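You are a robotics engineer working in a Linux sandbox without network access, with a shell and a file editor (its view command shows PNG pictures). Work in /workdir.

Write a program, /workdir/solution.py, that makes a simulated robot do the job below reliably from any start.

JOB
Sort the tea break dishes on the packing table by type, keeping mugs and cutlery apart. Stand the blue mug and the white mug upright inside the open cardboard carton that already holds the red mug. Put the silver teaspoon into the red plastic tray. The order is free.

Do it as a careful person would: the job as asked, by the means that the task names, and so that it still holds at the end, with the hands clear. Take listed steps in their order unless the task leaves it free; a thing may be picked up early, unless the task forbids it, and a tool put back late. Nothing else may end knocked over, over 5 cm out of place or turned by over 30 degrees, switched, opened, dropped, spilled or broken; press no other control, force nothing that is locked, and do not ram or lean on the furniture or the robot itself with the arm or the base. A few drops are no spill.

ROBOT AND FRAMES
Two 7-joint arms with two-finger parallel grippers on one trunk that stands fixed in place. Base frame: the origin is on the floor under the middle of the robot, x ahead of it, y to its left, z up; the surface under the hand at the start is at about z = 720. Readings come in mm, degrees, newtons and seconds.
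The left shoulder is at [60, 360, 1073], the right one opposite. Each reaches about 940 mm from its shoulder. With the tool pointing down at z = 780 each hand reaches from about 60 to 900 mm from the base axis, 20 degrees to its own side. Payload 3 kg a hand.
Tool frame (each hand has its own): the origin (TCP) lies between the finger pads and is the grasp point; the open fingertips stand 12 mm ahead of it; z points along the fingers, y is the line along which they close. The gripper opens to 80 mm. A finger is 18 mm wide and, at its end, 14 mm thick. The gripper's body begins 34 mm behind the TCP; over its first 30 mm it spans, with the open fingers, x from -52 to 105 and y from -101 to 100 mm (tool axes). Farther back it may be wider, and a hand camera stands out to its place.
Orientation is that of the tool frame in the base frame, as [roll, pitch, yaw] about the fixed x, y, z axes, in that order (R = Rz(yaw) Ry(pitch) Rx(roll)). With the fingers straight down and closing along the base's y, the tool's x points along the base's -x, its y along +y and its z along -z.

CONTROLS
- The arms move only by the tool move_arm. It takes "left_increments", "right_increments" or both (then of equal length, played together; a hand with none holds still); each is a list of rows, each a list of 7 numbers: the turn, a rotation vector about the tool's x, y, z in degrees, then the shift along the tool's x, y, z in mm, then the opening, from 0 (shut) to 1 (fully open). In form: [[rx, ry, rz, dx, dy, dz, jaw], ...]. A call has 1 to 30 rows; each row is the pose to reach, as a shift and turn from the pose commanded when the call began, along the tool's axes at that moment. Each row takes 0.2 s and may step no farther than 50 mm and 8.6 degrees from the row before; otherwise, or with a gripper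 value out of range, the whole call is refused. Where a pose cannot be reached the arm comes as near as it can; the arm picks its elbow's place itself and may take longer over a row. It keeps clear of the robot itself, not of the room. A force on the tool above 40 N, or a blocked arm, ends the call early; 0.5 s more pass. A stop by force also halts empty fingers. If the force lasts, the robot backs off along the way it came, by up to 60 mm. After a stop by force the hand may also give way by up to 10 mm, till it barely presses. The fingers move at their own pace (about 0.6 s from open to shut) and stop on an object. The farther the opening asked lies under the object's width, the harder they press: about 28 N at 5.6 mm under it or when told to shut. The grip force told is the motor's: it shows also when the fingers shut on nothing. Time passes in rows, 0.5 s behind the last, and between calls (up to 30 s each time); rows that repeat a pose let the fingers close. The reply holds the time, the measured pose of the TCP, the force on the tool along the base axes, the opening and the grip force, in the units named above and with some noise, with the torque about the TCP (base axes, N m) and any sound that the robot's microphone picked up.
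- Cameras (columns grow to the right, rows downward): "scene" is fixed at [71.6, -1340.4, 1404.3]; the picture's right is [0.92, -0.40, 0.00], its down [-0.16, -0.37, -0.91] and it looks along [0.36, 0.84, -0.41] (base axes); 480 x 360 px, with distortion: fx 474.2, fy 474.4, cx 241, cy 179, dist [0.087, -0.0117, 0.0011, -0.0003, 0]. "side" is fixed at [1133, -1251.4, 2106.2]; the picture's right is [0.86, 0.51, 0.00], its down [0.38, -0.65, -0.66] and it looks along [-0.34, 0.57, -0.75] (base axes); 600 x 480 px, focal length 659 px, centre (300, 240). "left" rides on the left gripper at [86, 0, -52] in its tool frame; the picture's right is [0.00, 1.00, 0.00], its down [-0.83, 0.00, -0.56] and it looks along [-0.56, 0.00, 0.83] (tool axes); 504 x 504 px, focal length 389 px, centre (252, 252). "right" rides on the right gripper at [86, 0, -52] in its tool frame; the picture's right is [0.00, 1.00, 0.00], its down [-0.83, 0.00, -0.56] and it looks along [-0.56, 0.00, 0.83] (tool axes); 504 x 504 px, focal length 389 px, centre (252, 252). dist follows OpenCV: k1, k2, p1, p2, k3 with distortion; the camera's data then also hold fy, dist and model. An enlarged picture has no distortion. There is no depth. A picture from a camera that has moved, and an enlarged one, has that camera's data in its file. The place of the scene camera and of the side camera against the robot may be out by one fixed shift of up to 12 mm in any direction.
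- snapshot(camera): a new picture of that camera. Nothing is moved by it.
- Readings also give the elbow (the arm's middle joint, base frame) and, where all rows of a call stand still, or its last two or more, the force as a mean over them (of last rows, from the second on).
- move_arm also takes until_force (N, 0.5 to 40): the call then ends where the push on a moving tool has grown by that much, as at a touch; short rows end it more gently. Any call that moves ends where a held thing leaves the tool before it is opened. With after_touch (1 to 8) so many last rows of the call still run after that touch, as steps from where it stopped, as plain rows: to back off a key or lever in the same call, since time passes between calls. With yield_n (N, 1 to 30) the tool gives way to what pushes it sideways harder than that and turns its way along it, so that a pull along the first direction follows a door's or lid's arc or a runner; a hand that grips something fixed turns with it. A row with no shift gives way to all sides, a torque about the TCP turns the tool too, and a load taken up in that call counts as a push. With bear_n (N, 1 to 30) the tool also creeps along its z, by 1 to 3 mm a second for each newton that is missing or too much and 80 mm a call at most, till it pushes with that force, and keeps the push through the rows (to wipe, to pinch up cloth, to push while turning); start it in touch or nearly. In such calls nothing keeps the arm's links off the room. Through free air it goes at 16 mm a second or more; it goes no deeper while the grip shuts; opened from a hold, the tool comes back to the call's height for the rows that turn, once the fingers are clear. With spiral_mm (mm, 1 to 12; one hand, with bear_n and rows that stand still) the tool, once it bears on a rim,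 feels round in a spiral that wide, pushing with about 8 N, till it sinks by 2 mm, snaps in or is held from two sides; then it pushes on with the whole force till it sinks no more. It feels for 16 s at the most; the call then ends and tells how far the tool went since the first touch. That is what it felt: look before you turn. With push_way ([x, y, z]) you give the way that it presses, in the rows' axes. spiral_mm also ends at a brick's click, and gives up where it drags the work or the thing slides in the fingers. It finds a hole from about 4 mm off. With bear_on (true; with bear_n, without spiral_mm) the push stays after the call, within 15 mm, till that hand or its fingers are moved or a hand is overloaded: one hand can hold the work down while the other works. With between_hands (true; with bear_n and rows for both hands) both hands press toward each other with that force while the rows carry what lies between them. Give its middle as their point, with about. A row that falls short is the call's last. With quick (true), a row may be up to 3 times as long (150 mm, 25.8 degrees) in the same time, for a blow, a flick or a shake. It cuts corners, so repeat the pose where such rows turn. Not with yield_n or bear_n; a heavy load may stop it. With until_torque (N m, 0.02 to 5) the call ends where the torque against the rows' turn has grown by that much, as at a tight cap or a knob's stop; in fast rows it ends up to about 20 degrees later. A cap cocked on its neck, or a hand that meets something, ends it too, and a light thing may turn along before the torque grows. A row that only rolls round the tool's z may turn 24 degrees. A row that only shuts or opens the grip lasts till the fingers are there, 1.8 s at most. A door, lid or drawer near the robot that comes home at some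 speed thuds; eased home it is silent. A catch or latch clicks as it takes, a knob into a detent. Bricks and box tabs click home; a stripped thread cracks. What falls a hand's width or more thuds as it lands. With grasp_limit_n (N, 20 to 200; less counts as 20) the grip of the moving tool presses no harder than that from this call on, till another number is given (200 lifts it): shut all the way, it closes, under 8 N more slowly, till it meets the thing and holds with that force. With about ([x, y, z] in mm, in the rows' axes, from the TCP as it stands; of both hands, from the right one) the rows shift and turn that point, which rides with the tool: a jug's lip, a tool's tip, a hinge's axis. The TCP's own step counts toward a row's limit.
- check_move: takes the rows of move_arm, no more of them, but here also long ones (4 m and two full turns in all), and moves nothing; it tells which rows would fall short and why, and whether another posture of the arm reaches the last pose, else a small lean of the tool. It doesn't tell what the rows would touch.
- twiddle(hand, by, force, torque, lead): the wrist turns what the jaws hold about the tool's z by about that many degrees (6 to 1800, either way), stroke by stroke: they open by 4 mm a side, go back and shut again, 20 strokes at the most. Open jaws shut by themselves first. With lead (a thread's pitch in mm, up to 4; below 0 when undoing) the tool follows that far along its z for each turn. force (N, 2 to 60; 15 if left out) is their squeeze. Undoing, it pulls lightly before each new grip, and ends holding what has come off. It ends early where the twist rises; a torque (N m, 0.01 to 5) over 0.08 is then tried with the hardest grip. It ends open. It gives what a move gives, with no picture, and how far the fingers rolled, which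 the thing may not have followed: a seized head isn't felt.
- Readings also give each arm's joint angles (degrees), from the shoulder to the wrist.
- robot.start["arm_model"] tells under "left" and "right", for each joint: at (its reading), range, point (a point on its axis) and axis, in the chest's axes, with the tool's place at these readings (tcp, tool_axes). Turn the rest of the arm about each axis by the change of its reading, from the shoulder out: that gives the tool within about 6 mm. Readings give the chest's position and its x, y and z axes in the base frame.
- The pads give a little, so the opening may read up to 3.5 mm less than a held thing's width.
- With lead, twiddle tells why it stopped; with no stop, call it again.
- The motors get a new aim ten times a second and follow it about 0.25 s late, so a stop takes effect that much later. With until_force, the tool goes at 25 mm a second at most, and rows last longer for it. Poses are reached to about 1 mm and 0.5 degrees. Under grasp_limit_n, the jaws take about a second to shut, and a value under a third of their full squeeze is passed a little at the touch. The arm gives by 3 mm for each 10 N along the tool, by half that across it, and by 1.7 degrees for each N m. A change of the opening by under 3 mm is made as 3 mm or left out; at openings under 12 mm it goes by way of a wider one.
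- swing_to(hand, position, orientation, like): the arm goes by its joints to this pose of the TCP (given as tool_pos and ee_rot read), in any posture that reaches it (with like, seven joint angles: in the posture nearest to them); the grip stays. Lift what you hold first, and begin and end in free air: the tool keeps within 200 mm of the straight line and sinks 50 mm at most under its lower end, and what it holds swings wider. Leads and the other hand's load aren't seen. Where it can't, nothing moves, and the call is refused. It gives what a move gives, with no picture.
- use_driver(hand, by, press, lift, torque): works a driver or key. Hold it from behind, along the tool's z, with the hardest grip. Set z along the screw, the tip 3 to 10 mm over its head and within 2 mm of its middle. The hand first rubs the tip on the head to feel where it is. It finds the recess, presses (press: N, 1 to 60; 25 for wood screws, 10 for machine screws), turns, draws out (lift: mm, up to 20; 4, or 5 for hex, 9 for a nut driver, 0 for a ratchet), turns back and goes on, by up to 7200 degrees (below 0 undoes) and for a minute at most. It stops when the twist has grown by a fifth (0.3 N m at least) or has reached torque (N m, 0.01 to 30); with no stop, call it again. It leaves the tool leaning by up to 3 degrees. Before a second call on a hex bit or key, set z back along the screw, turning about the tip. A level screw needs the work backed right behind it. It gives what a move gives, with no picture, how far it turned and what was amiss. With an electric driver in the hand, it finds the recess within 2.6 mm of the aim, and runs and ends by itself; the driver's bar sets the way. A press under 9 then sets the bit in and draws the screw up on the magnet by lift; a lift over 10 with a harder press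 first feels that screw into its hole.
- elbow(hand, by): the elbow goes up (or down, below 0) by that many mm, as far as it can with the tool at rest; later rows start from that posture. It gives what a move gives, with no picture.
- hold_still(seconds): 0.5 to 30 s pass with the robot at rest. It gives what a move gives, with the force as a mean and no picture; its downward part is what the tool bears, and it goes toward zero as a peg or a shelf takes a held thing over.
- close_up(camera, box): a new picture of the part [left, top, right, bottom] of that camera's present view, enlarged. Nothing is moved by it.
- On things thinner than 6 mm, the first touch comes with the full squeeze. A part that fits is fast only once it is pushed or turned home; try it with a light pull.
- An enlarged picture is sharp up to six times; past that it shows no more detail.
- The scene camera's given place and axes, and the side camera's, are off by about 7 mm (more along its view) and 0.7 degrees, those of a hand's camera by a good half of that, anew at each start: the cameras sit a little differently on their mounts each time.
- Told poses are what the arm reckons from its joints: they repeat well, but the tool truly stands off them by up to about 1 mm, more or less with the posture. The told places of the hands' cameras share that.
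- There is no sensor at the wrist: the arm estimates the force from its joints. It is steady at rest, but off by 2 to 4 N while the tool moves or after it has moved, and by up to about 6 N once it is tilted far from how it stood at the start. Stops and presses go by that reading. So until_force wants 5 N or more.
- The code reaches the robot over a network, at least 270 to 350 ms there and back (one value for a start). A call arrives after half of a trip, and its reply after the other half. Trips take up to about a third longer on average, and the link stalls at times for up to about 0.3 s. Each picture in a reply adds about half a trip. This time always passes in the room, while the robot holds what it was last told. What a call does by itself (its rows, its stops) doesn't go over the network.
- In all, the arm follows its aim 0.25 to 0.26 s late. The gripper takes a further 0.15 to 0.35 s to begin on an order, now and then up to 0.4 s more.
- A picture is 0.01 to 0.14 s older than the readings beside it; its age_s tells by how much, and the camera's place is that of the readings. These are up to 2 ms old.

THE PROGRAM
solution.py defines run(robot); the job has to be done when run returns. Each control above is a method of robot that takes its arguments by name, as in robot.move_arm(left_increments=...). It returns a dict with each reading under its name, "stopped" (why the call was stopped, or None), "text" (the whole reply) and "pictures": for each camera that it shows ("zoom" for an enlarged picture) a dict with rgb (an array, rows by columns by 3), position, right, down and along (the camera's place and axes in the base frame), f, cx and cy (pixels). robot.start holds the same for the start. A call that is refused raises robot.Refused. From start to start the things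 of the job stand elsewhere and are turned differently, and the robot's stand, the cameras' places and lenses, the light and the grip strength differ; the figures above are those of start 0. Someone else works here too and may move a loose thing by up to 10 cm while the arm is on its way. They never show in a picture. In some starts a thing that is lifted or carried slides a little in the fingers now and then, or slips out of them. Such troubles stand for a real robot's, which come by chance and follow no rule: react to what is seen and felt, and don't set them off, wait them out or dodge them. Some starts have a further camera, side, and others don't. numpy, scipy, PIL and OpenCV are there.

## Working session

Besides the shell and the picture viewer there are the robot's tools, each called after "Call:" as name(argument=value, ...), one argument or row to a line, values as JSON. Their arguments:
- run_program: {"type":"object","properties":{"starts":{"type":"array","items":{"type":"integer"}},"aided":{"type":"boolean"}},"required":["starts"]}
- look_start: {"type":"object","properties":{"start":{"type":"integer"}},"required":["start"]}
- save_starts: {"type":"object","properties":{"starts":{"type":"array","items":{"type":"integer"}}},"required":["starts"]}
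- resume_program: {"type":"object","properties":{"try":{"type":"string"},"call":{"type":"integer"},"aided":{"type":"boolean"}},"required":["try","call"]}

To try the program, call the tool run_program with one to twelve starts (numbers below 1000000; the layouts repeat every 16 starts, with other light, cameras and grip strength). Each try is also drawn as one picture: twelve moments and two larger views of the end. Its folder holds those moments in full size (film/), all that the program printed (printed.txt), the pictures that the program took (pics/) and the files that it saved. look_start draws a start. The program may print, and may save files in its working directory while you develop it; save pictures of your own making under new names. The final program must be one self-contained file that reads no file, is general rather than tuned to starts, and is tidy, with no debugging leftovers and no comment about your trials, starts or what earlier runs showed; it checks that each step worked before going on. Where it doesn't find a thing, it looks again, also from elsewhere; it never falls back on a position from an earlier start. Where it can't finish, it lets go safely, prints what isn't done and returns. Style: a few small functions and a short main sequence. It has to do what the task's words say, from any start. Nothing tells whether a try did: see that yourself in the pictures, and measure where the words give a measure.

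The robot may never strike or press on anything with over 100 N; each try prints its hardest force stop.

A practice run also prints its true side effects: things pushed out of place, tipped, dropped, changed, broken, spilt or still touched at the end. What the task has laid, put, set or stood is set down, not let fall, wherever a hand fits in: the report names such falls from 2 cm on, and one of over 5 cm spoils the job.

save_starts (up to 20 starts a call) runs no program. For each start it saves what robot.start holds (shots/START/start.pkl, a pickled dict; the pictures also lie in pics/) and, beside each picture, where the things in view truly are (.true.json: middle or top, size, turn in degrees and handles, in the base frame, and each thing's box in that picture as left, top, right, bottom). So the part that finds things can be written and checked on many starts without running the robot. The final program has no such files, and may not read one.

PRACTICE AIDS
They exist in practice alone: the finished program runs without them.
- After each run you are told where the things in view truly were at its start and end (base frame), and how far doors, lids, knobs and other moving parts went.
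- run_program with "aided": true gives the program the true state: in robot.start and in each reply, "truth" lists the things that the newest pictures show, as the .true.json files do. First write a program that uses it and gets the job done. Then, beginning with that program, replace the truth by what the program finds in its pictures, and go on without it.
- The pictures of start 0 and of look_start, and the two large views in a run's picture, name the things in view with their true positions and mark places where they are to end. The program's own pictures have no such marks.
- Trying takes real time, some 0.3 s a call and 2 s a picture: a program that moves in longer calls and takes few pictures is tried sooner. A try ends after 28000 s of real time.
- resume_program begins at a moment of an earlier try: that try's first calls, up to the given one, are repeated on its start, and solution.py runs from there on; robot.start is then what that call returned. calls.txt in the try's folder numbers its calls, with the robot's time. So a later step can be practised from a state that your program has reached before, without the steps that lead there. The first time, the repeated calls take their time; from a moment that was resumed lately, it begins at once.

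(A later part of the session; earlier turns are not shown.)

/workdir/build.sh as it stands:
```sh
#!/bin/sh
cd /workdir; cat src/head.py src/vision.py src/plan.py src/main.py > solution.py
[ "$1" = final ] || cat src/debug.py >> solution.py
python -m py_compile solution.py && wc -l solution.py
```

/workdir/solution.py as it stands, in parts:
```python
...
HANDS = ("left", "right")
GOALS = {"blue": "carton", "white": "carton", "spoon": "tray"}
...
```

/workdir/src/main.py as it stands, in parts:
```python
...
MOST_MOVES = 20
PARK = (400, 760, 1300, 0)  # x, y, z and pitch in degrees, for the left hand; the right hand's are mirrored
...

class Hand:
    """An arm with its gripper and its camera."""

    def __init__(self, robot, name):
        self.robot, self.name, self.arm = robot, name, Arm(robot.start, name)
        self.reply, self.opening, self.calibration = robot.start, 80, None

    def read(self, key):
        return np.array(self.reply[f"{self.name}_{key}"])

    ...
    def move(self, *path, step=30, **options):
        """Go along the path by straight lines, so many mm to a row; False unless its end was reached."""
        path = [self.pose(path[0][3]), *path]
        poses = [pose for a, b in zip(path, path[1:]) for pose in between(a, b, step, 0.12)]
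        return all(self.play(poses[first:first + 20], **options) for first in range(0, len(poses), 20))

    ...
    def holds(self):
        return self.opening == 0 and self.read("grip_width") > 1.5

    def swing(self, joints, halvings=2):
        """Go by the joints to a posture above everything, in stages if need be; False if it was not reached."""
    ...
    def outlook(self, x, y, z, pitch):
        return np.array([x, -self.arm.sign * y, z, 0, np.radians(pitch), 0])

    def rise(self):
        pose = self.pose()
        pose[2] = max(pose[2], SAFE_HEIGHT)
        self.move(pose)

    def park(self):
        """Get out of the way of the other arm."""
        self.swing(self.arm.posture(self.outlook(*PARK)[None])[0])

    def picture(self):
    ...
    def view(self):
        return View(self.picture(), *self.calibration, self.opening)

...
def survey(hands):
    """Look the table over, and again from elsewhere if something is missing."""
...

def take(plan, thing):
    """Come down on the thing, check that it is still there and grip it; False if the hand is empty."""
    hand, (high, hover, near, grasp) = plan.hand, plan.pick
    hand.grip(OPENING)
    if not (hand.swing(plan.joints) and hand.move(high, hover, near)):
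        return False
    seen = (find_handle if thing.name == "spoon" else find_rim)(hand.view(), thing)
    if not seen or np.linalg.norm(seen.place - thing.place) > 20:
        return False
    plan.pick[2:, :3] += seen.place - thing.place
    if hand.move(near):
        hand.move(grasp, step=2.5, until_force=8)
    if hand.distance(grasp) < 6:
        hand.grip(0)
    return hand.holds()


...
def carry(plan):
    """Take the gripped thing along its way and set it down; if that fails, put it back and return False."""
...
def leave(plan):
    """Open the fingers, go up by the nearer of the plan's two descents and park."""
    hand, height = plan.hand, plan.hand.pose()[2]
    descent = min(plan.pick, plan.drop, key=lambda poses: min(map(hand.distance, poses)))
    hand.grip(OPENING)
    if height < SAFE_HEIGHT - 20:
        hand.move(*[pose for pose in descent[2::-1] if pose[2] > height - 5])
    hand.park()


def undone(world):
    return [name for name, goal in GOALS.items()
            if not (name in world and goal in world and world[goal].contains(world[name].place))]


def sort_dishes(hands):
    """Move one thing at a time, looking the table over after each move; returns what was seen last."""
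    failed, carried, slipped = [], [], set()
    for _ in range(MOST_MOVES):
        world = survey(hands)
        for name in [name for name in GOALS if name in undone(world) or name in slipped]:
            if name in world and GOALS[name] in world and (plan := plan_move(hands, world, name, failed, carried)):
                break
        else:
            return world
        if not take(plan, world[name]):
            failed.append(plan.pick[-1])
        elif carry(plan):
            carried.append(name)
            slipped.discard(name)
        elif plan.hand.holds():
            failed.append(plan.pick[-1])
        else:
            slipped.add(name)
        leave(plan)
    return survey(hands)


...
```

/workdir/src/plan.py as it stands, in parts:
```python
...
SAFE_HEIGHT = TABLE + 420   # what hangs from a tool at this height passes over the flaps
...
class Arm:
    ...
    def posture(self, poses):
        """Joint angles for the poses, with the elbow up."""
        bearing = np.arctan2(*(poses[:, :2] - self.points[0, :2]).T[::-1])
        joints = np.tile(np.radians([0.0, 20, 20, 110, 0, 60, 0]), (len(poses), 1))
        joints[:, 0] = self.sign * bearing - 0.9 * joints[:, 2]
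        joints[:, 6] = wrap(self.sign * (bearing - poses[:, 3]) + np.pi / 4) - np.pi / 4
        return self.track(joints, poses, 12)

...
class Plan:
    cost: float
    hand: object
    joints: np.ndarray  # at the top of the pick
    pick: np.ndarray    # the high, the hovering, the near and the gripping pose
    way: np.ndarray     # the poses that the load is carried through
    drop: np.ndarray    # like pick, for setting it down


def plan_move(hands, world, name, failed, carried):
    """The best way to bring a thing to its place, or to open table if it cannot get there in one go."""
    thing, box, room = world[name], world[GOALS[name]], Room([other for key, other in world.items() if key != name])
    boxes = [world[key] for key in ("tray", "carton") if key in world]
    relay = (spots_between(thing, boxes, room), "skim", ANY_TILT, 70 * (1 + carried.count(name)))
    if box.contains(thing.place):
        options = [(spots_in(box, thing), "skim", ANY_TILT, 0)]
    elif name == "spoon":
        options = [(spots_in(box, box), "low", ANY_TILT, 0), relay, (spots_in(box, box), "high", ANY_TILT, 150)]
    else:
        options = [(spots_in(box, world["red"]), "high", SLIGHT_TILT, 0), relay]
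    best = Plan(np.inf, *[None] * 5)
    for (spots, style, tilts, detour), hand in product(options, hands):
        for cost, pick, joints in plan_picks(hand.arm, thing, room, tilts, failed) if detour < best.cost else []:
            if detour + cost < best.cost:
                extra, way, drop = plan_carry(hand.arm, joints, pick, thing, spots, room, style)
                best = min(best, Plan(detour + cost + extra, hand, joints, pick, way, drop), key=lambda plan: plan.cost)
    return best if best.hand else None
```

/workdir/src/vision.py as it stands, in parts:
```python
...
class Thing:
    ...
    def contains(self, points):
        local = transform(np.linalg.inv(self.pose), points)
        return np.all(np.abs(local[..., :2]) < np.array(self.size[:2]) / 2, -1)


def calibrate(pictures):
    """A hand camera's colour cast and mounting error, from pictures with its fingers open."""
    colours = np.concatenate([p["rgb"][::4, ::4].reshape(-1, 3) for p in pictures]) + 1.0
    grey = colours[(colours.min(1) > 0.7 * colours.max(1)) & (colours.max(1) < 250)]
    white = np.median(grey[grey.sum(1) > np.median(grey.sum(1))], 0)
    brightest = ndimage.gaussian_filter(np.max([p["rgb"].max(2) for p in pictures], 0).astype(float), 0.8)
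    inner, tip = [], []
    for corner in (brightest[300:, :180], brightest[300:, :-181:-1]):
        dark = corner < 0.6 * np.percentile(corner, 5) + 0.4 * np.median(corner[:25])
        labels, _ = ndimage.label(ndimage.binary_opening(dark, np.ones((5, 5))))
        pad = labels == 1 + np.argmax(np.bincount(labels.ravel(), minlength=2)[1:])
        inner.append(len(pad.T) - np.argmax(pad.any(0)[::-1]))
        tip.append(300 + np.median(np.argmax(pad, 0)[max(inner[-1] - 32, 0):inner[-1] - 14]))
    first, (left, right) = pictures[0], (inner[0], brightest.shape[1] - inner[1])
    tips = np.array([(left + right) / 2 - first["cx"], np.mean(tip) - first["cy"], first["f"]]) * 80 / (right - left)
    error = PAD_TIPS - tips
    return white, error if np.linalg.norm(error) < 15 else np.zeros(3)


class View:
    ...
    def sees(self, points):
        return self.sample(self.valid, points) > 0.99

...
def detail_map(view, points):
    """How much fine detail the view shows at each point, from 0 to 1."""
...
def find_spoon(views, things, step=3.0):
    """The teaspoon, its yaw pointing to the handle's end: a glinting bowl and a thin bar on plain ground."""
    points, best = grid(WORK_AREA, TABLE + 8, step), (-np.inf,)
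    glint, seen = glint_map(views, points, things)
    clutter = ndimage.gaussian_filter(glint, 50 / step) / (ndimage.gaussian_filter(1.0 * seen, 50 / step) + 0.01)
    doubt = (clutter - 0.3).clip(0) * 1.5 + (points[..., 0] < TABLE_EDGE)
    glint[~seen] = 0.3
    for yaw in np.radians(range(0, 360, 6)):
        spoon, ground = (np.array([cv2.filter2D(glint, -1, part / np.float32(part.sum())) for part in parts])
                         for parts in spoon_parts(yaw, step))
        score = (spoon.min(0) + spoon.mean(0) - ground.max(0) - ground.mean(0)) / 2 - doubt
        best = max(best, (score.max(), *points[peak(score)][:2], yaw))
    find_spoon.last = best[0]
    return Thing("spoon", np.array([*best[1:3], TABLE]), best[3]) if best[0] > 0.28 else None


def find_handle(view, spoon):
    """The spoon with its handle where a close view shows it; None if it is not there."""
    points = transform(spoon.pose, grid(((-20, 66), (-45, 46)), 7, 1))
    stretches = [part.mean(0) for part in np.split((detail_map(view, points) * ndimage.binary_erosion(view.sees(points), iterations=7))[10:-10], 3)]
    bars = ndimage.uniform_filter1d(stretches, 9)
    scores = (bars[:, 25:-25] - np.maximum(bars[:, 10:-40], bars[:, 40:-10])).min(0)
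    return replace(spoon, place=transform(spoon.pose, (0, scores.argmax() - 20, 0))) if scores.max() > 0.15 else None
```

```bash
cd /workdir && cp -r src tmp/src_013b && python - <<'EOF'
import re
v=open('src/vision.py').read()
v=v.replace("    find_spoon.last = best[0]\n","")
v=v.replace("np.linalg.norm(error) < 15","np.linalg.norm(error) < 20")
v=v.replace('''    stretches = [part.mean(0) for part in np.split((detail_map(view, points) * ndimage.binary_erosion(view.sees(points), iterations=7))[10:-10], 3)]
    bars = ndimage.uniform_filter1d(stretches, 9)
''','''    detail = detail_map(view, points) * ndimage.binary_erosion(view.sees(points), iterations=7)
    bars = ndimage.uniform_filter1d([stretch.mean(0) for stretch in np.split(detail[10:-10], 3)], 9)
''')
open('src/vision.py','w').write(v)
m=open('src/main.py').read()
m=m.replace('''    def rise(self):
        pose = self.pose()
        pose[2] = max(pose[2], SAFE_HEIGHT)
        self.move(pose)

    def park(self):
        """Get out of the way of the other arm."""
        self.swing(self.arm.posture(self.outlook(*PARK)[None])[0])
''','''    def is_up(self):
        return self.pose()[2] > SAFE_HEIGHT - 20

    def rise(self):
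        """Go straight up, unless the tool is above everything already."""
        for _ in range(3):
            if self.is_up() or self.move(np.r_[self.pose()[:2], SAFE_HEIGHT, self.pose()[3:]]):
                return
        raise Stuck(f"the {self.name} hand cannot rise")

    def park(self):
        """Get out of the way of the other arm."""
        self.rise()
        self.swing(self.arm.posture(self.outlook(*PARK)[None])[0])
''')
m=m.replace('''class Hand:
''','''class Stuck(Exception):
    """An empty hand cannot get clear of the table."""


class Hand:
''')
m=m.replace('''    if height < SAFE_HEIGHT - 20:
        hand.move(*[pose''','''    if not hand.is_up():
        hand.move(*[pose''')
m=m[:m.index('def sort_dishes')]+'''def next_move(hands, world, names, failed, carried):
    """The plan for the first of these things that can be moved; None if none can."""
    plans = (plan_move(hands, world, name, failed, carried) for name in names if name in world and GOALS[name] in world)
    return next(filter(None, plans), None)


def sort_dishes(hands, to_do):
    """Move one thing at a time and look the table over after each move, keeping the list of what is to do."""
    failed, carried, slipped = [], [], set()
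    for moves_left in range(MOST_MOVES, -1, -1):
        world = survey(hands)
        to_do[:] = [name for name in GOALS if not in_place(world, name)]
        plan = moves_left and next_move(hands, world, to_do + sorted(slipped), failed, carried)
        if not plan:
            return
        if not take(plan):
            failed.append(plan.pick[-1])
        elif carry(plan):
            carried.append(plan.thing.name)
            slipped.discard(plan.thing.name)
        elif plan.hand.holds():
            failed.append(plan.pick[-1])
        else:
            slipped.add(plan.thing.name)
        leave(plan)


def run(robot):
    hands, to_do = [Hand(robot, name) for name in HANDS], list(GOALS)
    try:
        for hand in hands:
            hand.rise()
        for hand in hands[::-1]:
            hand.park()
        sort_dishes(hands, to_do)
    except Stuck as trouble:
        print("Stopped:", trouble)
    for name in to_do:
        print(f"Not done: the {name if name == 'spoon' else name + ' mug'} is not seen in the {GOALS[name]}.")
'''
m=m.replace('''def undone(world):
    return [name for name, goal in GOALS.items()
            if not (name in world and goal in world and world[goal].contains(world[name].place))]
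''','''def in_place(world, name):
    return name in world and GOALS[name] in world and world[GOALS[name]].contains(world[name].place)
''')
m=m.replace('''def take(plan, thing):''','''def take(plan):''').replace('''    hand, (high, hover, near, grasp) = plan.hand, plan.pick
''','''    hand, thing, (high, hover, near, grasp) = plan.hand, plan.thing, plan.pick
''')
open('src/main.py','w').write(m)
p=open('src/plan.py').read()
p=p.replace('''    cost: float
    hand: object
''','''    cost: float
    thing: Thing
    hand: object
''').replace("Plan(np.inf, *[None] * 5)","Plan(np.inf, *[None] * 6)")
p=p.replace('''                best = min(best, Plan(detour + cost + extra, hand, joints, pick, way, drop), key=lambda plan: plan.cost)
''','''                if detour + cost + extra < best.cost:
                    best = Plan(detour + cost + extra, thing, hand, joints, pick, way, drop)
''')
open('src/plan.py','w').write(p)
EOF
./build.sh && python -m pyflakes solution.py 2>/dev/null; awk 'length>125' solution.py | wc -l; cat tmp/sum.sh; cat tmp/slides.py | head -40; ls runs | tail -15; python tmp/slides.py 013 | tail -40
```

```text
887 solution.py
5
#!/bin/sh
for d in "$@"; do echo "== $d"; grep -E "^  (plan|find_rim|find_handle|take -> F|set_down -> F)|stopped|short|heard|REFUS" runs/$d/trace.txt | grep -v "changed by as much\|changed by as\|force on the tool ch" | sed -E 's/ F \[[^]]*\]//; s/ hov \[[^]]*\]//; s/ \([0-9]+s\)//' | cut -c1-170; done
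import re,sys,glob
for f in sorted(sum([glob.glob(f'runs/{a}_*/trace.txt') for a in sys.argv[1:]],[])):
    print(f.split('/')[1],end=': '); plan=None; ws=[]; last=None
    for l in open(f):
        m=re.search(r'plan_move -> (\w+).* pick \[(.*?)\].*place \[(.*?)\]',l)
        if m: plan=(eval(m[2]),eval(m[3])); ws=[]
        m=re.match(r'\d+ move_ \w [\d.]+ \[(.*?)\] w ([\d.]+) ([\d.]+)',l)
        if m and plan:
            z=eval(m[1])[2]; w=float(m[2])
            if w<20: ws.append(w); last=(z,float(m[3]))
            elif ws:
                print(f"[{'spoon' if plan[0][2]<760 else 'mug'} p{plan[0][4]} w{ws[0]}->{ws[-1]} F{last[1]:.0f} "+(f"dz {last[0]-plan[1][2]:.0f}]" if ws[-1]>0.5 else f"LOST z{last[0]:.0f}]"),end=' '); ws=[]
    print()
013_start16
013_start17
013_start18
013_start19
013_start20
013_start21
013_start22
013_start23
013_start24
013_start25
013_start26
013_start27
014_start26
015_start26
016_start9
013_start16: [mug p0 w6.0->4.6 F26 dz 5] [mug p0 w5.4->4.4 F25 dz 2] [spoon p-10 w8.2->8.0 F25 dz 1] 
013_start17: [mug p0 w4.8->4.3 F29 dz 16] [mug p0 w5.8->5.8 F29 dz 1] [mug p0 w5.3->4.3 F29 dz 20] [spoon p-20 w5.8->5.5 F29 dz -0] 
013_start18: [mug p0 w5.6->5.6 F41 dz 3] [mug p-20 w6.0->6.0 F41 dz 1] [mug p0 w5.6->5.6 F41 dz 2] [spoon p10 w6.0->6.0 F41 dz -0] 
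013_start19: [mug p0 w5.7->5.7 F29 dz 2] [mug p30 w5.7->5.4 F29 dz 8] [mug p10 w5.4->4.2 F29 dz 14] [spoon p0 w6.0->5.7 F29 dz 0] 
013_start20: [mug p0 w5.8->5.8 F44 dz 2] [mug p0 w5.8->5.8 F44 dz 1] [mug p0 w5.8->5.8 F44 dz 2] [spoon p-20 w5.8->5.8 F44 dz -0] 
013_start21: [mug p-10 w6.1->5.6 F27 dz 3] [mug p0 w5.8->4.3 F26 dz 26] [spoon p10 w6.3->0.0 F21 LOST z754] [spoon p0 w5.9->5.9 F26 dz -0] [spoon p20 w5.8->0.0 F20 LOST z791] [spoon p20 w5.9->5.6 F26 dz 3] 
013_start22: [mug p0 w5.9->5.9 F39 dz 2] [mug p0 w5.2->5.2 F38 dz 1] [spoon p-20 w6.2->6.0 F39 dz 0] 
013_start23: [mug p0 w6.0->5.9 F24 dz 1] [mug p0 w6.0->5.9 F24 dz 2] [spoon p-10 w5.3->5.2 F24 dz 0] 
013_start24: [mug p20 w5.8->5.8 F36 dz 2] [mug p0 w5.8->5.8 F36 dz 1] [mug p0 w4.3->4.3 F36 dz 2] [spoon p-20 w5.8->5.8 F36 dz 0] 
013_start25: [mug p0 w6.0->5.8 F24 dz 2] [mug p0 w4.8->4.8 F24 dz 2] [spoon p-20 w6.1->6.1 F24 dz -0] 
013_start26: [mug p0 w4.8->4.3 F22 dz 18] [mug p10 w5.6->5.0 F22 dz 14] [spoon p30 w7.0->7.0 F22 dz -0] [spoon p10 w6.0->0.0 F18 LOST z792] [spoon p10 w6.0->5.9 F22 dz 0] 
013_start27: [mug p0 w5.2->5.2 F27 dz 1] [mug p-40 w6.4->6.2 F27 dz 1] [mug p0 w5.6->5.6 F26 dz 1] [spoon p0 w6.8->6.8 F27 dz -0] 
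```

Call:
run_program(
  starts=[28,29,30,31,32,33,34,35,36,37,38,39],
)

```text
start 28: the program ran to its end; ended at 309 s after 119 calls; force stops 0; side effects: none; picture: runs/017_start28/film.png
truly, at the start (base frame, mm): mug middle [383.0, -269.0, 767.0], turned 120.0 degrees; open carton top [570.0, 212.0, 724.0], turned -98.0 degrees; mug middle [529.0, -323.0, 767.0], turned 107.0 degrees; teaspoon middle [357.0, -123.0, 727.0], turned -39.0 degrees; reject tray top [494.0, -522.0, 724.0], turned 81.0 degrees; wide carton second end flap middle [533.0, -49.0, 941.0], turned to 135.3 degrees (shut 0.0, open 120.0); reject tray middle [494.0, -522.0, 755.0], turned 81.0 degrees; wide carton first long flap middle [383.0, 238.0, 957.0], turned to 120.1 degrees (shut 0.0, open 120.0); wide carton middle [570.0, 212.0, 805.0], turned -98.0 degrees; wide carton second long flap middle [791.0, 181.0, 904.0], turned to 170.7 degrees (shut 0.0, open 120.0); shallow carton first long flap middle [780.0, -449.0, 897.0], turned to 160.6 degrees (shut 0.0, open 120.0); mug middle [636.0, 306.0, 771.0], turned -90.0 degrees
truly, at the end (base frame, mm): mug middle [557.0, 198.0, 771.0], turned -131.0 degrees; open carton top [570.0, 212.0, 724.0], turned -98.0 degrees; mug middle [572.0, 64.0, 771.0], turned -153.0 degrees; teaspoon middle [469.0, -542.0, 731.0], turned -144.0 degrees; reject tray top [494.0, -522.0, 724.0], turned 81.0 degrees
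truly, parts that move: wide carton second end flap turns from 0 (shut) to 120 (open) degrees: 135.3 at the start, 135.3 to 135.3 on the way, 135.3 at the end; wide carton first long flap turns from 0 (shut) to 120 (open) degrees: 120.1 at the start, 120.1 to 120.2 on the way, 120.2 at the end; wide carton second long flap turns from 0 (shut) to 120 (open) degrees: 170.7 at the start, 170.7 to 170.8 on the way, 170.8 at the end; shallow carton first long flap turns from 0 (shut) to 120 (open) degrees: 160.6 at the start, 160.6 to 160.6 on the way, 160.6 at the end; wide carton first end flap turns from 0 (shut) to 120 (open) degrees: 135.3 at the start, 135.3 to 135.3 on the way, 135.3 at the end

start 29: the program ran to its end; ended at 360 s after 146 calls; force stops 0; side effects: none; picture: runs/017_start29/film.png
truly, at the start (base frame, mm): mug middle [327.0, -315.0, 767.0], turned -90.0 degrees; open carton top [520.0, 142.0, 724.0], turned -98.0 degrees; mug middle [549.0, -191.0, 767.0], turned 7.0 degrees; teaspoon middle [431.0, -269.0, 727.0], turned 99.0 degrees; reject tray top [422.0, -545.0, 724.0], turned -154.0 degrees; wide carton second end flap middle [483.0, -119.0, 941.0], turned to 135.3 degrees (shut 0.0, open 120.0); wide carton second long flap middle [741.0, 111.0, 904.0], turned to 170.7 degrees (shut 0.0, open 120.0); wide carton middle [520.0, 142.0, 805.0], turned -98.0 degrees; reject tray middle [422.0, -545.0, 755.0], turned -154.0 degrees; wide carton first long flap middle [333.0, 168.0, 957.0], turned to 120.1 degrees (shut 0.0, open 120.0); mug middle [586.0, 236.0, 771.0], turned -90.0 degrees; shallow carton first long flap middle [730.0, -519.0, 897.0], turned to 160.6 degrees (shut 0.0, open 120.0); wide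 carton first end flap middle [557.0, 403.0, 941.0], turned to 135.3 degrees (shut 0.0, open 120.0)
truly, at the end (base frame, mm): mug middle [556.0, 85.0, 771.0], turned 56.0 degrees; open carton top [520.0, 142.0, 724.0], turned -98.0 degrees; mug middle [490.0, 261.0, 771.0], turned 113.0 degrees; teaspoon middle [401.0, -535.0, 731.0], turned 162.0 degrees; reject tray top [422.0, -545.0, 724.0], turned -154.0 degrees
truly, parts that move: wide carton second end flap turns from 0 (shut) to 120 (open) degrees: 135.3 at the start, 135.3 to 135.3 on the way, 135.3 at the end; wide carton second long flap turns from 0 (shut) to 120 (open) degrees: 170.7 at the start, 170.7 to 170.8 on the way, 170.8 at the end; wide carton first long flap turns from 0 (shut) to 120 (open) degrees: 120.1 at the start, 120.1 to 120.2 on the way, 120.2 at the end; shallow carton first long flap turns from 0 (shut) to 120 (open) degrees: 160.6 at the start, 160.6 to 160.6 on the way, 160.6 at the end; wide carton first end flap turns from 0 (shut) to 120 (open) degrees: 135.3 at the start, 135.3 to 135.3 on the way, 135.3 at the end

start 30: the program ran to its end; ended at 461 s after 178 calls; force stops 0; side effects: teaspoon tipped; teaspoon on the floor; teaspoon was dropped, not set down; picture: runs/017_start30/film.png
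truly, at the start (base frame, mm): mug middle [415.0, -114.0, 767.0], turned 171.0 degrees; open carton top [727.0, 330.0, 724.0], turned -98.0 degrees; mug middle [642.0, 21.0, 767.0], turned -168.0 degrees; teaspoon middle [423.0, 46.0, 727.0], turned -27.0 degrees; reject tray top [515.0, -396.0, 724.0], turned -171.0 degrees; wide carton first long flap middle [540.0, 356.0, 957.0], turned to 120.1 degrees (shut 0.0, open 120.0); wide carton second end flap middle [690.0, 69.0, 941.0], turned to 135.3 degrees (shut 0.0, open 120.0); wide carton middle [727.0, 330.0, 805.0], turned -98.0 degrees; reject tray middle [515.0, -396.0, 755.0], turned -171.0 degrees; mug middle [793.0, 424.0, 771.0], turned -90.0 degrees; wide carton second long flap middle [948.0, 299.0, 904.0], turned to 170.7 degrees (shut 0.0, open 120.0); wide carton first end flap middle [764.0, 591.0, 941.0], turned to 135.3 degrees (shut 0.0, open 120.0)
truly, at the end (base frame, mm): mug middle [764.0, 242.0, 771.0], turned -70.0 degrees; open carton top [727.0, 330.0, 724.0], turned -98.0 degrees; mug middle [703.0, 345.0, 771.0], turned 56.0 degrees; teaspoon middle [357.0, 32.0, 8.0], turned 165.0 degrees; reject tray top [515.0, -396.0, 724.0], turned -171.0 degrees
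truly, parts that move: wide carton first long flap turns from 0 (shut) to 120 (open) degrees: 120.1 at the start, 120.1 to 120.2 on the way, 120.2 at the end; wide carton second end flap turns from 0 (shut) to 120 (open) degrees: 135.3 at the start, 135.3 to 135.3 on the way, 135.3 at the end; wide carton second long flap turns from 0 (shut) to 120 (open) degrees: 170.7 at the start, 170.7 to 170.8 on the way, 170.8 at the end; wide carton first end flap turns from 0 (shut) to 120 (open) degrees: 135.3 at the start, 135.3 to 135.3 on the way, 135.3 at the end; shallow carton first long flap turns from 0 (shut) to 120 (open) degrees: 160.6 at the start, 160.6 to 160.6 on the way, 160.6 at the end
Not done: the spoon is not seen in the tray.

start 31: the program ran to its end; ended at 446 s after 168 calls; force stops 0; side effects: none; picture: runs/017_start31/film.png
truly, at the start (base frame, mm): mug middle [352.0, -89.0, 767.0], turned -75.0 degrees; open carton top [570.0, 376.0, 724.0], turned -98.0 degrees; mug middle [539.0, 5.0, 767.0], turned -47.0 degrees; teaspoon middle [374.0, 16.0, 727.0], turned -11.0 degrees; reject tray top [616.0, -444.0, 724.0], turned 55.0 degrees; wide carton second end flap middle [533.0, 115.0, 941.0], turned to 135.3 degrees (shut 0.0, open 120.0); wide carton first long flap middle [383.0, 402.0, 957.0], turned to 120.1 degrees (shut 0.0, open 120.0); shallow carton first long flap middle [780.0, -285.0, 897.0], turned to 160.6 degrees (shut 0.0, open 120.0); wide carton middle [570.0, 376.0, 805.0], turned -98.0 degrees; reject tray middle [616.0, -444.0, 755.0], turned 55.0 degrees; wide carton second long flap middle [791.0, 345.0, 904.0], turned to 170.7 degrees (shut 0.0, open 120.0); mug middle [636.0, 470.0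, 771.0], turned -90.0 degrees; wide carton first end flap middle [607.0, 637.0, 941.0], turned to 135.3 degrees (shut 0.0, open 120.0)
truly, at the end (base frame, mm): mug middle [585.0, 369.0, 771.0], turned -11.0 degrees; open carton top [570.0, 376.0, 724.0], turned -98.0 degrees; mug middle [516.0, 262.0, 771.0], turned 77.0 degrees; teaspoon middle [588.0, -428.0, 731.0], turned -170.0 degrees; reject tray top [616.0, -444.0, 724.0], turned 55.0 degrees; wide carton first end flap middle [607.0, 637.0, 941.0], turned to 135.3 degrees (shut 0.0, open 120.0)
truly, parts that move: wide carton second end flap turns from 0 (shut) to 120 (open) degrees: 135.3 at the start, 135.3 to 135.3 on the way, 135.3 at the end; wide carton first long flap turns from 0 (shut) to 120 (open) degrees: 120.1 at the start, 120.1 to 120.2 on the way, 120.2 at the end; shallow carton first long flap turns from 0 (shut) to 120 (open) degrees: 160.6 at the start, 160.6 to 160.6 on the way, 160.6 at the end; wide carton second long flap turns from 0 (shut) to 120 (open) degrees: 170.7 at the start, 170.7 to 170.8 on the way, 170.8 at the end; wide carton first end flap turns from 0 (shut) to 120 (open) degrees: 135.3 at the start, 135.3 to 135.3 on the way, 135.3 at the end; shallow carton second end flap turns from 0 (shut) to 120 (open) degrees: 150.4 at the start, 150.4 to 150.4 on the way, 150.4 at the end

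start 32: the program ran to its end; ended at 312 s after 118 calls; force stops 0; side effects: none; picture: runs/017_start32/film.png
truly, at the start (base frame, mm): mug middle [392.0, -235.0, 767.0], turned -36.0 degrees; open carton top [570.0, 308.0, 724.0], turned -98.0 degrees; mug middle [615.0, -240.0, 767.0], turned -27.0 degrees; teaspoon middle [562.0, 6.0, 727.0], turned 45.0 degrees; reject tray top [563.0, -469.0, 724.0], turned 57.0 degrees; wide carton second end flap middle [533.0, 46.0, 941.0], turned to 135.3 degrees (shut 0.0, open 120.0); shallow carton first long flap middle [780.0, -353.0, 897.0], turned to 160.6 degrees (shut 0.0, open 120.0); wide carton first long flap middle [383.0, 334.0, 957.0], turned to 120.1 degrees (shut 0.0, open 120.0); reject tray middle [563.0, -469.0, 755.0], turned 57.0 degrees; wide carton middle [570.0, 308.0, 805.0], turned -98.0 degrees; wide carton second long flap middle [791.0, 277.0, 904.0], turned to 170.7 degrees (shut 0.0, open 120.0)
truly, at the end (base frame, mm): mug middle [563.0, 326.0, 771.0], turned 107.0 degrees; open carton top [570.0, 308.0, 724.0], turned -98.0 degrees; mug middle [607.0, 198.0, 771.0], turned -25.0 degrees; teaspoon middle [571.0, -492.0, 731.0], turned -78.0 degrees; reject tray top [563.0, -469.0, 724.0], turned 57.0 degrees
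truly, parts that move: wide carton second end flap turns from 0 (shut) to 120 (open) degrees: 135.3 at the start, 135.3 to 135.3 on the way, 135.3 at the end; shallow carton first long flap turns from 0 (shut) to 120 (open) degrees: 160.6 at the start, 160.6 to 160.6 on the way, 160.6 at the end; wide carton first long flap turns from 0 (shut) to 120 (open) degrees: 120.1 at the start, 120.1 to 120.2 on the way, 120.2 at the end; wide carton second long flap turns from 0 (shut) to 120 (open) degrees: 170.7 at the start, 170.7 to 170.8 on the way, 170.8 at the end; wide carton first end flap turns from 0 (shut) to 120 (open) degrees: 135.3 at the start, 135.3 to 135.3 on the way, 135.3 at the end; shallow carton second end flap turns from 0 (shut) to 120 (open) degrees: 150.4 at the start, 150.4 to 150.4 on the way, 150.4 at the end

start 33: the program ran to its end; ended at 361 s after 139 calls; force stops 0; side effects: none; picture: runs/017_start33/film.png
truly, at the start (base frame, mm): mug middle [461.0, -44.0, 767.0], turned 156.0 degrees; open carton top [570.0, 395.0, 724.0], turned -98.0 degrees; mug middle [608.0, -120.0, 767.0], turned 0.0 degrees; teaspoon middle [350.0, 85.0, 727.0], turned -90.0 degrees; reject tray top [400.0, -456.0, 724.0], turned 125.0 degrees; shallow carton first long flap middle [780.0, -266.0, 897.0], turned to 160.6 degrees (shut 0.0, open 120.0); wide carton second end flap middle [533.0, 134.0, 941.0], turned to 135.3 degrees (shut 0.0, open 120.0); wide carton second long flap middle [791.0, 364.0, 904.0], turned to 170.7 degrees (shut 0.0, open 120.0); wide carton middle [570.0, 395.0, 805.0], turned -98.0 degrees; wide carton first long flap middle [383.0, 421.0, 957.0], turned to 120.1 degrees (shut 0.0, open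 120.0); mug middle [636.0, 489.0, 771.0], turned -90.0 degrees; reject tray middle [400.0, -456.0, 755.0], turned 125.0 degrees; wide carton first end flap middle [607.0, 656.0, 941.0], turned to 135.3 degrees (shut 0.0, open 120.0); shallow carton second end flap middle [977.0, -549.0, 905.0], turned to 150.4 degrees (shut 0.0, open 120.0); shallow carton middle [1000.0, -285.0, 795.0], turned -95.0 degrees
truly, at the end (base frame, mm): mug middle [600.0, 309.0, 771.0], turned -55.0 degrees; open carton top [570.0, 395.0, 724.0], turned -98.0 degrees; mug middle [524.0, 474.0, 771.0], turned 155.0 degrees; teaspoon middle [389.0, -452.0, 731.0], turned -10.0 degrees; reject tray top [400.0, -456.0, 724.0], turned 125.0 degrees; wide carton first end flap middle [607.0, 656.0, 941.0], turned to 135.3 degrees (shut 0.0, open 120.0)
truly, parts that move: shallow carton first long flap turns from 0 (shut) to 120 (open) degrees: 160.6 at the start, 160.6 to 160.6 on the way, 160.6 at the end; wide carton second end flap turns from 0 (shut) to 120 (open) degrees: 135.3 at the start, 135.3 to 135.3 on the way, 135.3 at the end; wide carton second long flap turns from 0 (shut) to 120 (open) degrees: 170.7 at the start, 170.7 to 170.8 on the way, 170.8 at the end; wide carton first long flap turns from 0 (shut) to 120 (open) degrees: 120.1 at the start, 120.1 to 120.2 on the way, 120.2 at the end; wide carton first end flap turns from 0 (shut) to 120 (open) degrees: 135.3 at the start, 135.3 to 135.3 on the way, 135.3 at the end; shallow carton second end flap turns from 0 (shut) to 120 (open) degrees: 150.4 at the start, 150.4 to 150.4 on the way, 150.4 at the end

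start 34: the program ran to its end; ended at 440 s after 169 calls; force stops 0; side effects: none; picture: runs/017_start34/film.png
truly, at the start (base frame, mm): mug middle [353.0, -196.0, 767.0], turned 20.0 degrees; open carton top [647.0, 280.0, 724.0], turned -98.0 degrees; mug middle [567.0, -66.0, 767.0], turned -117.0 degrees; teaspoon middle [400.0, -87.0, 727.0], turned 170.0 degrees; reject tray top [494.0, -623.0, 724.0], turned 74.0 degrees; wide carton second end flap middle [610.0, 19.0, 941.0], turned to 135.3 degrees (shut 0.0, open 120.0); wide carton first long flap middle [460.0, 306.0, 957.0], turned to 120.1 degrees (shut 0.0, open 120.0); wide carton middle [647.0, 280.0, 805.0], turned -98.0 degrees; reject tray middle [494.0, -623.0, 755.0], turned 74.0 degrees; wide carton second long flap middle [868.0, 249.0, 904.0], turned to 170.7 degrees (shut 0.0, open 120.0); shallow carton first long flap middle [857.0, -381.0, 897.0], turned to 160.6 degrees (shut 0.0, open 120.0)
truly, at the end (base frame, mm): mug middle [686.0, 224.0, 771.0], turned 50.0 degrees; open carton top [647.0, 280.0, 724.0], turned -98.0 degrees; mug middle [570.0, 342.0, 771.0], turned 92.0 degrees; teaspoon middle [492.0, -628.0, 731.0], turned 27.0 degrees; reject tray top [494.0, -623.0, 724.0], turned 74.0 degrees
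truly, parts that move: wide carton second end flap turns from 0 (shut) to 120 (open) degrees: 135.3 at the start, 135.3 to 135.3 on the way, 135.3 at the end; wide carton first long flap turns from 0 (shut) to 120 (open) degrees: 120.1 at the start, 120.1 to 120.2 on the way, 120.2 at the end; wide carton second long flap turns from 0 (shut) to 120 (open) degrees: 170.7 at the start, 170.7 to 170.8 on the way, 170.8 at the end; shallow carton first long flap turns from 0 (shut) to 120 (open) degrees: 160.6 at the start, 160.6 to 160.6 on the way, 160.6 at the end; wide carton first end flap turns from 0 (shut) to 120 (open) degrees: 135.3 at the start, 135.3 to 135.3 on the way, 135.3 at the end

start 35: the program ran to its end; ended at 578 s after 222 calls; force stops 0; side effects: none; picture: runs/017_start35/film.png
truly, at the start (base frame, mm): mug middle [294.0, -232.0, 767.0], turned -121.0 degrees; open carton top [520.0, 241.0, 724.0], turned -98.0 degrees; mug middle [549.0, -116.0, 767.0], turned -58.0 degrees; teaspoon middle [418.0, -176.0, 727.0], turned -118.0 degrees; reject tray top [537.0, -421.0, 724.0], turned -85.0 degrees; wide carton second end flap middle [483.0, -21.0, 941.0], turned to 135.3 degrees (shut 0.0, open 120.0); wide carton first long flap middle [333.0, 267.0, 957.0], turned to 120.1 degrees (shut 0.0, open 120.0); shallow carton first long flap middle [730.0, -420.0, 897.0], turned to 160.6 degrees (shut 0.0, open 120.0); reject tray middle [537.0, -421.0, 755.0], turned -85.0 degrees; wide carton middle [520.0, 241.0, 805.0], turned -98.0 degrees; wide carton second long flap middle [741.0, 210.0, 904.0], turned to 170.7 degrees (shut 0.0, open 120.0); mug middle [586.0, 335.0, 771.0], turned -90.0 degrees
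truly, at the end (base frame, mm): mug middle [548.0, 181.0, 771.0], turned -101.0 degrees; open carton top [520.0, 241.0, 724.0], turned -98.0 degrees; mug middle [458.0, 306.0, 771.0], turned -42.0 degrees; teaspoon middle [560.0, -394.0, 731.0], turned -133.0 degrees; reject tray top [537.0, -421.0, 724.0], turned -85.0 degrees
truly, parts that move: wide carton second end flap turns from 0 (shut) to 120 (open) degrees: 135.3 at the start, 135.3 to 135.3 on the way, 135.3 at the end; wide carton first long flap turns from 0 (shut) to 120 (open) degrees: 120.1 at the start, 120.1 to 120.2 on the way, 120.2 at the end; shallow carton first long flap turns from 0 (shut) to 120 (open) degrees: 160.6 at the start, 160.6 to 160.6 on the way, 160.6 at the end; wide carton second long flap turns from 0 (shut) to 120 (open) degrees: 170.7 at the start, 170.7 to 170.8 on the way, 170.8 at the end; wide carton first end flap turns from 0 (shut) to 120 (open) degrees: 135.3 at the start, 135.3 to 135.3 on the way, 135.3 at the end

start 36: the program ran to its end; ended at 385 s after 147 calls; force stops 0; side effects: none; picture: runs/017_start36/film.png
truly, at the start (base frame, mm): mug middle [362.0, -108.0, 767.0], turned 1.0 degrees; open carton top [520.0, 440.0, 724.0], turned -98.0 degrees; mug middle [470.0, 30.0, 767.0], turned -159.0 degrees; teaspoon middle [300.0, 130.0, 727.0], turned -90.0 degrees; reject tray top [540.0, -464.0, 724.0], turned 34.0 degrees; wide carton second end flap middle [483.0, 178.0, 941.0], turned to 135.3 degrees (shut 0.0, open 120.0); shallow carton first long flap middle [730.0, -221.0, 897.0], turned to 160.6 degrees (shut 0.0, open 120.0); wide carton first long flap middle [333.0, 466.0, 957.0], turned to 120.1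 degrees (shut 0.0, open 120.0); wide carton middle [520.0, 440.0, 805.0], turned -98.0 degrees; wide carton second long flap middle [741.0, 409.0, 904.0], turned to 170.7 degrees (shut 0.0, open 120.0); reject tray middle [540.0, -464.0, 755.0], turned 34.0 degrees; mug middle [586.0, 534.0, 771.0], turned -90.0 degrees; shallow carton second end flap middle [927.0, -505.0, 905.0], turned to 150.4 degrees (shut 0.0, open 120.0)
truly, at the end (base frame, mm): mug middle [509.0, 460.0, 771.0], turned 111.0 degrees; open carton top [520.0, 440.0, 724.0], turned -98.0 degrees; mug middle [528.0, 327.0, 771.0], turned -134.0 degrees; teaspoon middle [540.0, -459.0, 731.0], turned -101.0 degrees; reject tray top [540.0, -464.0, 724.0], turned 34.0 degrees; wide carton first end flap middle [557.0, 701.0, 941.0], turned to 135.3 degrees (shut 0.0, open 120.0)
truly, parts that move: wide carton second end flap turns from 0 (shut) to 120 (open) degrees: 135.3 at the start, 135.3 to 135.3 on the way, 135.3 at the end; shallow carton first long flap turns from 0 (shut) to 120 (open) degrees: 160.6 at the start, 160.6 to 160.6 on the way, 160.6 at the end; wide carton first long flap turns from 0 (shut) to 120 (open) degrees: 120.1 at the start, 120.1 to 120.2 on the way, 120.2 at the end; wide carton second long flap turns from 0 (shut) to 120 (open) degrees: 170.7 at the start, 170.7 to 170.8 on the way, 170.8 at the end; shallow carton second end flap turns from 0 (shut) to 120 (open) degrees: 150.4 at the start, 150.4 to 150.4 on the way, 150.4 at the end; wide carton first end flap turns from 0 (shut) to 120 (open) degrees: 135.3 at the start, 135.3 to 135.3 on the way, 135.3 at the end

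start 37: the program ran to its end; ended at 639 s after 249 calls; force stops 0; side effects: none; picture: runs/017_start37/film.png
truly, at the start (base frame, mm): mug middle [407.0, -37.0, 767.0], turned 96.0 degrees; open carton top [520.0, 292.0, 724.0], turned -98.0 degrees; mug middle [514.0, -230.0, 767.0], turned 134.0 degrees; teaspoon middle [310.0, -110.0, 727.0], turned 94.0 degrees; reject tray top [359.0, -475.0, 724.0], turned -1.0 degrees; wide carton second end flap middle [483.0, 30.0, 941.0], turned to 135.3 degrees (shut 0.0, open 120.0); wide carton second long flap middle [741.0, 261.0, 904.0], turned to 170.7 degrees (shut 0.0, open 120.0); wide carton first long flap middle [333.0, 318.0, 957.0], turned to 120.1 degrees (shut 0.0, open 120.0); wide carton middle [520.0, 292.0, 805.0], turned -98.0 degrees; shallow carton first long flap middle [730.0, -369.0, 897.0], turned to 160.6 degrees (shut 0.0, open 120.0); reject tray middle [359.0, -475.0, 755.0], turned -1.0 degrees; mug middle [586.0, 386.0, 771.0], turned -90.0 degrees
truly, at the end (base frame, mm): mug middle [496.0, 263.0, 771.0], turned 137.0 degrees; open carton top [520.0, 292.0, 724.0], turned -98.0 degrees; mug middle [484.0, 405.0, 771.0], turned 134.0 degrees; teaspoon middle [355.0, -471.0, 731.0], turned -31.0 degrees; reject tray top [359.0, -475.0, 724.0], turned -1.0 degrees; wide carton first end flap middle [557.0, 553.0, 941.0], turned to 135.3 degrees (shut 0.0, open 120.0)
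truly, parts that move: wide carton second end flap turns from 0 (shut) to 120 (open) degrees: 135.3 at the start, 135.3 to 135.3 on the way, 135.3 at the end; wide carton second long flap turns from 0 (shut) to 120 (open) degrees: 170.7 at the start, 170.7 to 170.8 on the way, 170.8 at the end; wide carton first long flap turns from 0 (shut) to 120 (open) degrees: 120.1 at the start, 120.1 to 120.2 on the way, 120.2 at the end; shallow carton first long flap turns from 0 (shut) to 120 (open) degrees: 160.6 at the start, 160.6 to 160.6 on the way, 160.6 at the end; wide carton first end flap turns from 0 (shut) to 120 (open) degrees: 135.3 at the start, 135.3 to 135.3 on the way, 135.3 at the end

start 38: the program ran to its end; ended at 312 s after 118 calls; force stops 0; side effects: none; picture: runs/017_start38/film.png
truly, at the start (base frame, mm): mug middle [408.0, -26.0, 767.0], turned 1.0 degrees; open carton top [620.0, 458.0, 724.0], turned -98.0 degrees; mug middle [553.0, -5.0, 767.0], turned -6.0 degrees; teaspoon middle [400.0, 148.0, 727.0], turned -90.0 degrees; reject tray top [493.0, -335.0, 724.0], turned 33.0 degrees; wide carton second end flap middle [583.0, 196.0, 941.0], turned to 135.3 degrees (shut 0.0, open 120.0); wide carton first long flap middle [433.0, 484.0, 957.0], turned to 120.1 degrees (shut 0.0, open 120.0); shallow carton first long flap middle [830.0, -203.0, 897.0], turned to 160.6 degrees (shut 0.0, open 120.0); wide carton middle [620.0, 458.0, 805.0], turned -98.0 degrees; reject tray middle [493.0, -335.0, 755.0], turned 33.0 degrees; wide carton second long flap middle [841.0, 427.0, 904.0], turned to 170.7 degrees (shut 0.0, open 120.0); mug middle [686.0, 552.0, 771.0], turned -90.0 degrees
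truly, at the end (base frame, mm): mug middle [613.0, 471.0, 771.0], turned 107.0 degrees; open carton top [620.0, 458.0, 724.0], turned -98.0 degrees; mug middle [651.0, 337.0, 771.0], turned -52.0 degrees; teaspoon middle [497.0, -337.0, 731.0], turned -12.0 degrees; reject tray top [493.0, -335.0, 724.0], turned 33.0 degrees; wide carton first long flap middle [433.0, 484.0, 957.0], turned to 120.2 degrees (shut 0.0, open 120.0); wide carton first end flap middle [657.0, 719.0, 941.0], turned to 135.3 degrees (shut 0.0, open 120.0)
truly, parts that move: wide carton second end flap turns from 0 (shut) to 120 (open) degrees: 135.3 at the start, 135.3 to 135.3 on the way, 135.3 at the end; wide carton first long flap turns from 0 (shut) to 120 (open) degrees: 120.1 at the start, 120.1 to 120.2 on the way, 120.2 at the end; shallow carton first long flap turns from 0 (shut) to 120 (open) degrees: 160.6 at the start, 160.6 to 160.6 on the way, 160.6 at the end; wide carton second long flap turns from 0 (shut) to 120 (open) degrees: 170.7 at the start, 170.7 to 170.8 on the way, 170.8 at the end; wide carton first end flap turns from 0 (shut) to 120 (open) degrees: 135.3 at the start, 135.3 to 135.3 on the way, 135.3 at the end

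start 39: the program ran to its end; ended at 287 s after 112 calls; force stops 0; side effects: none; picture: runs/017_start39/film.png
truly, at the start (base frame, mm): mug middle [330.0, -247.0, 767.0], turned -168.0 degrees; open carton top [570.0, 217.0, 724.0], turned -98.0 degrees; mug middle [508.0, -281.0, 767.0], turned -132.0 degrees; teaspoon middle [501.0, -130.0, 727.0], turned -156.0 degrees; reject tray top [615.0, -503.0, 724.0], turned 3.0 degrees; wide carton second end flap middle [533.0, -45.0, 941.0], turned to 135.3 degrees (shut 0.0, open 120.0); wide carton second long flap middle [791.0, 186.0, 904.0], turned to 170.7 degrees (shut 0.0, open 120.0); shallow carton first long flap middle [780.0, -444.0, 897.0], turned to 160.6 degrees (shut 0.0, open 120.0); reject tray middle [615.0, -503.0, 755.0], turned 3.0 degrees; wide carton middle [570.0, 217.0, 805.0], turned -98.0 degrees; wide carton first long flap middle [383.0, 243.0, 957.0], turned to 120.1 degrees (shut 0.0, open 120.0); mug middle [636.0, 311.0, 771.0], turned -90.0 degrees; wide carton first end flap middle [607.0, 478.0, 941.0], turned to 135.3 degrees (shut 0.0, open 120.0)
truly, at the end (base frame, mm): mug middle [556.0, 204.0, 771.0], turned -147.0 degrees; open carton top [570.0, 217.0, 724.0], turned -98.0 degrees; mug middle [545.0, 104.0, 771.0], turned -138.0 degrees; teaspoon middle [585.0, -100.0, 727.0], turned -152.0 degrees; reject tray top [615.0, -503.0, 724.0], turned 3.0 degrees
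truly, parts that move: wide carton second end flap turns from 0 (shut) to 120 (open) degrees: 135.3 at the start, 135.3 to 135.3 on the way, 135.3 at the end; wide carton second long flap turns from 0 (shut) to 120 (open) degrees: 170.7 at the start, 170.7 to 170.8 on the way, 170.8 at the end; shallow carton first long flap turns from 0 (shut) to 120 (open) degrees: 160.6 at the start, 160.6 to 160.6 on the way, 160.6 at the end; wide carton first long flap turns from 0 (shut) to 120 (open) degrees: 120.1 at the start, 120.1 to 120.2 on the way, 120.2 at the end; wide carton first end flap turns from 0 (shut) to 120 (open) degrees: 135.3 at the start, 135.3 to 135.3 on the way, 135.3 at the end
Not done: the spoon is not seen in the tray.
```

```bash
cd /workdir && tmp/sum.sh 017_start30 017_start39; python tmp/slides.py 017; grep -E "find_things|find_spoon" runs/017_start39/trace.txt | cut -c1-220
```

```text
== 017_start30
  plan_move -> left cost 12 way 5 pick [468, -124, 786, 261, 0, 0] place [745, 291, 790, 382, 0, 0]
  find_rim -> blue[431, -116]@171
  plan_move -> right cost 135 way 2 pick [681, -5, 800, 402, -30, 0] place [663, -120, 800, 450, -30, 0]
  find_rim -> white[657, 22]@-168
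  plan_move -> left cost 50 way 5 pick [649, -145, 786, 213, 0, 0] place [690, 334, 790, 172, 0, 0]
  find_rim -> None
  take -> False
  plan_move -> left cost 39 way 5 pick [509, -78, 791, 636, 10, 0] place [728, 332, 795, 802, 10, 0]
  find_rim -> white[542, -70]@-114
  plan_move -> right cost 61 way 3 pick [416, 48, 733, 150, 0, 0] place [501, -390, 737, 143, 0, 0]
  find_handle -> spoon[430, 42]@150
147 move_ r 389.0 [397.1, 7.2, 843.0] w 0.0 28.6 stopped in row 1 (right hand): the held thing left the tool; the commanded  heard: thud, thud
== 017_start39
  plan_move -> left cost 13 way 5 pick [349, -282, 786, 357, 0, 0] place [584, 182, 790, 382, 0, 0]
  find_rim -> blue[351, -243]@-168
  plan_move -> right cost 52 way 5 pick [548, -243, 786, 498, 0, 0] place [586, 136, 790, 487, 0, 0]
  find_rim -> white[523, -269]@-132
  plan_move -> right cost 130 way 3 pick [504, -133, 734, 204, 10, 0] place [621, -505, 738, 138, 10, 0]
  find_handle -> spoon[503, -130]@24
  take -> False
  plan_move -> None
017_start28: [mug p0 w5.1->4.4 F25 dz 2] [mug p0 w4.5->4.3 F25 dz 4] [spoon p20 w6.7->6.6 F25 dz -0] 
017_start29: [mug p0 w5.8->5.8 F30 dz 2] [mug p40 w6.2->5.8 F30 dz 9] [mug p0 w5.8->4.4 F30 dz 3] [spoon p10 w6.2->6.2 F30 dz 0] 
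017_start30: [mug p0 w5.9->5.9 F37 dz 12] [mug p-30 w5.5->5.5 F37 dz 7] [mug p10 w4.7->4.7 F37 dz 4] [spoon p0 w5.5->0.0 F29 LOST z843] 
017_start31: [mug p0 w5.7->5.6 F33 dz 2] [mug p-10 w5.2->5.2 F33 dz 2] [mug p0 w5.9->5.9 F33 dz 1] [spoon p0 w6.4->6.4 F33 dz -0] 
017_start32: [mug p0 w6.0->5.6 F28 dz 4] [mug p0 w6.0->4.4 F28 dz 5] [spoon p20 w6.4->6.4 F28 dz 1] 
017_start33: [mug p0 w5.1->4.4 F22 dz 17] [mug p0 w5.8->4.4 F22 dz 10] [spoon p-10 w5.8->5.8 F22 dz -0] 
017_start34: [mug p0 w4.5->4.5 F38 dz 1] [mug p-20 w5.9->5.9 F39 dz 1] [mug p-10 w5.6->5.6 F39 dz 1] [spoon p10 w5.6->5.6 F39 dz -0] 
017_start35: [mug p0 w5.8->5.5 F29 dz 2] [mug p30 w6.0->5.8 F29 dz 14] [mug p0 w5.2->0.0 F23 LOST z897] [mug p-10 w6.0->5.8 F29 dz 6] [spoon p0 w5.5->0.0 F23 LOST z843] [spoon p40 w5.5->5.5 F28 dz 0] 
017_start36: [mug p0 w6.0->6.0 F21 dz 2] [mug p0 w6.0->6.0 F21 dz 2] [mug p0 w5.7->5.7 F21 dz 2] [spoon p-20 w6.0->6.0 F21 dz -0] 
017_start37: [mug p60 w6.4->0.0 F16 LOST z835] [mug p10 w5.8->4.8 F21 dz 6] [mug p0 w5.8->5.4 F21 dz 7] [mug p0 w5.4->5.3 F21 dz 1] [spoon p10 w6.7->0.0 F17 LOST z755] [spoon p0 w6.2->6.2 F21 dz -0] [spoon p20 w6.2->6.2 F22 dz -0] 
017_start38: [mug p0 w5.6->5.6 F26 dz 1] [mug p0 w4.4->4.4 F26 dz 1] [spoon p-20 w6.4->6.4 F26 dz -1] 
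017_start39: [mug p0 w5.9->5.8 F44 dz 2] [mug p0 w5.7->5.6 F45 dz 1] [spoon p10 w0.0->0.0 F35 LOST z734] 
  find_spoon -> spoon[504, -133]@24 (7s)
  find_things -> red[637, 328]@-90 white[524, -271]@-132 blue[351, -246]@-168 carton[570, 216]@82 carton[991, -465]@85 tray[621, -506]@3 spoon[504, -133]@24 (12s)
  find_spoon -> spoon[501, -133]@24 (8s)
  find_things -> red[637, 328]@-90 blue[573, 213]@-147 white[524, -270]@-132 carton[570, 216]@82 carton[991, -469]@85 tray[621, -506]@3 spoon[501, -133]@24 (11s)
  find_spoon -> spoon[504, -133]@24 (4s)
  find_things -> red[637, 328]@-90 blue[573, 212]@-147 white[560, 114]@-135 carton[570, 216]@82 carton[992, -466]@85 tray[621, -505]@3 spoon[504, -133]@24 (10s)
  find_spoon -> spoon[591, -103]@30 (4s)
  find_things -> blue[572, 212]@-147 red[637, 328]@-90 white[560, 113]@-138 carton[570, 216]@82 carton[991, -468]@85 tray[621, -506]@3 spoon[591, -103]@30 (6s)
```

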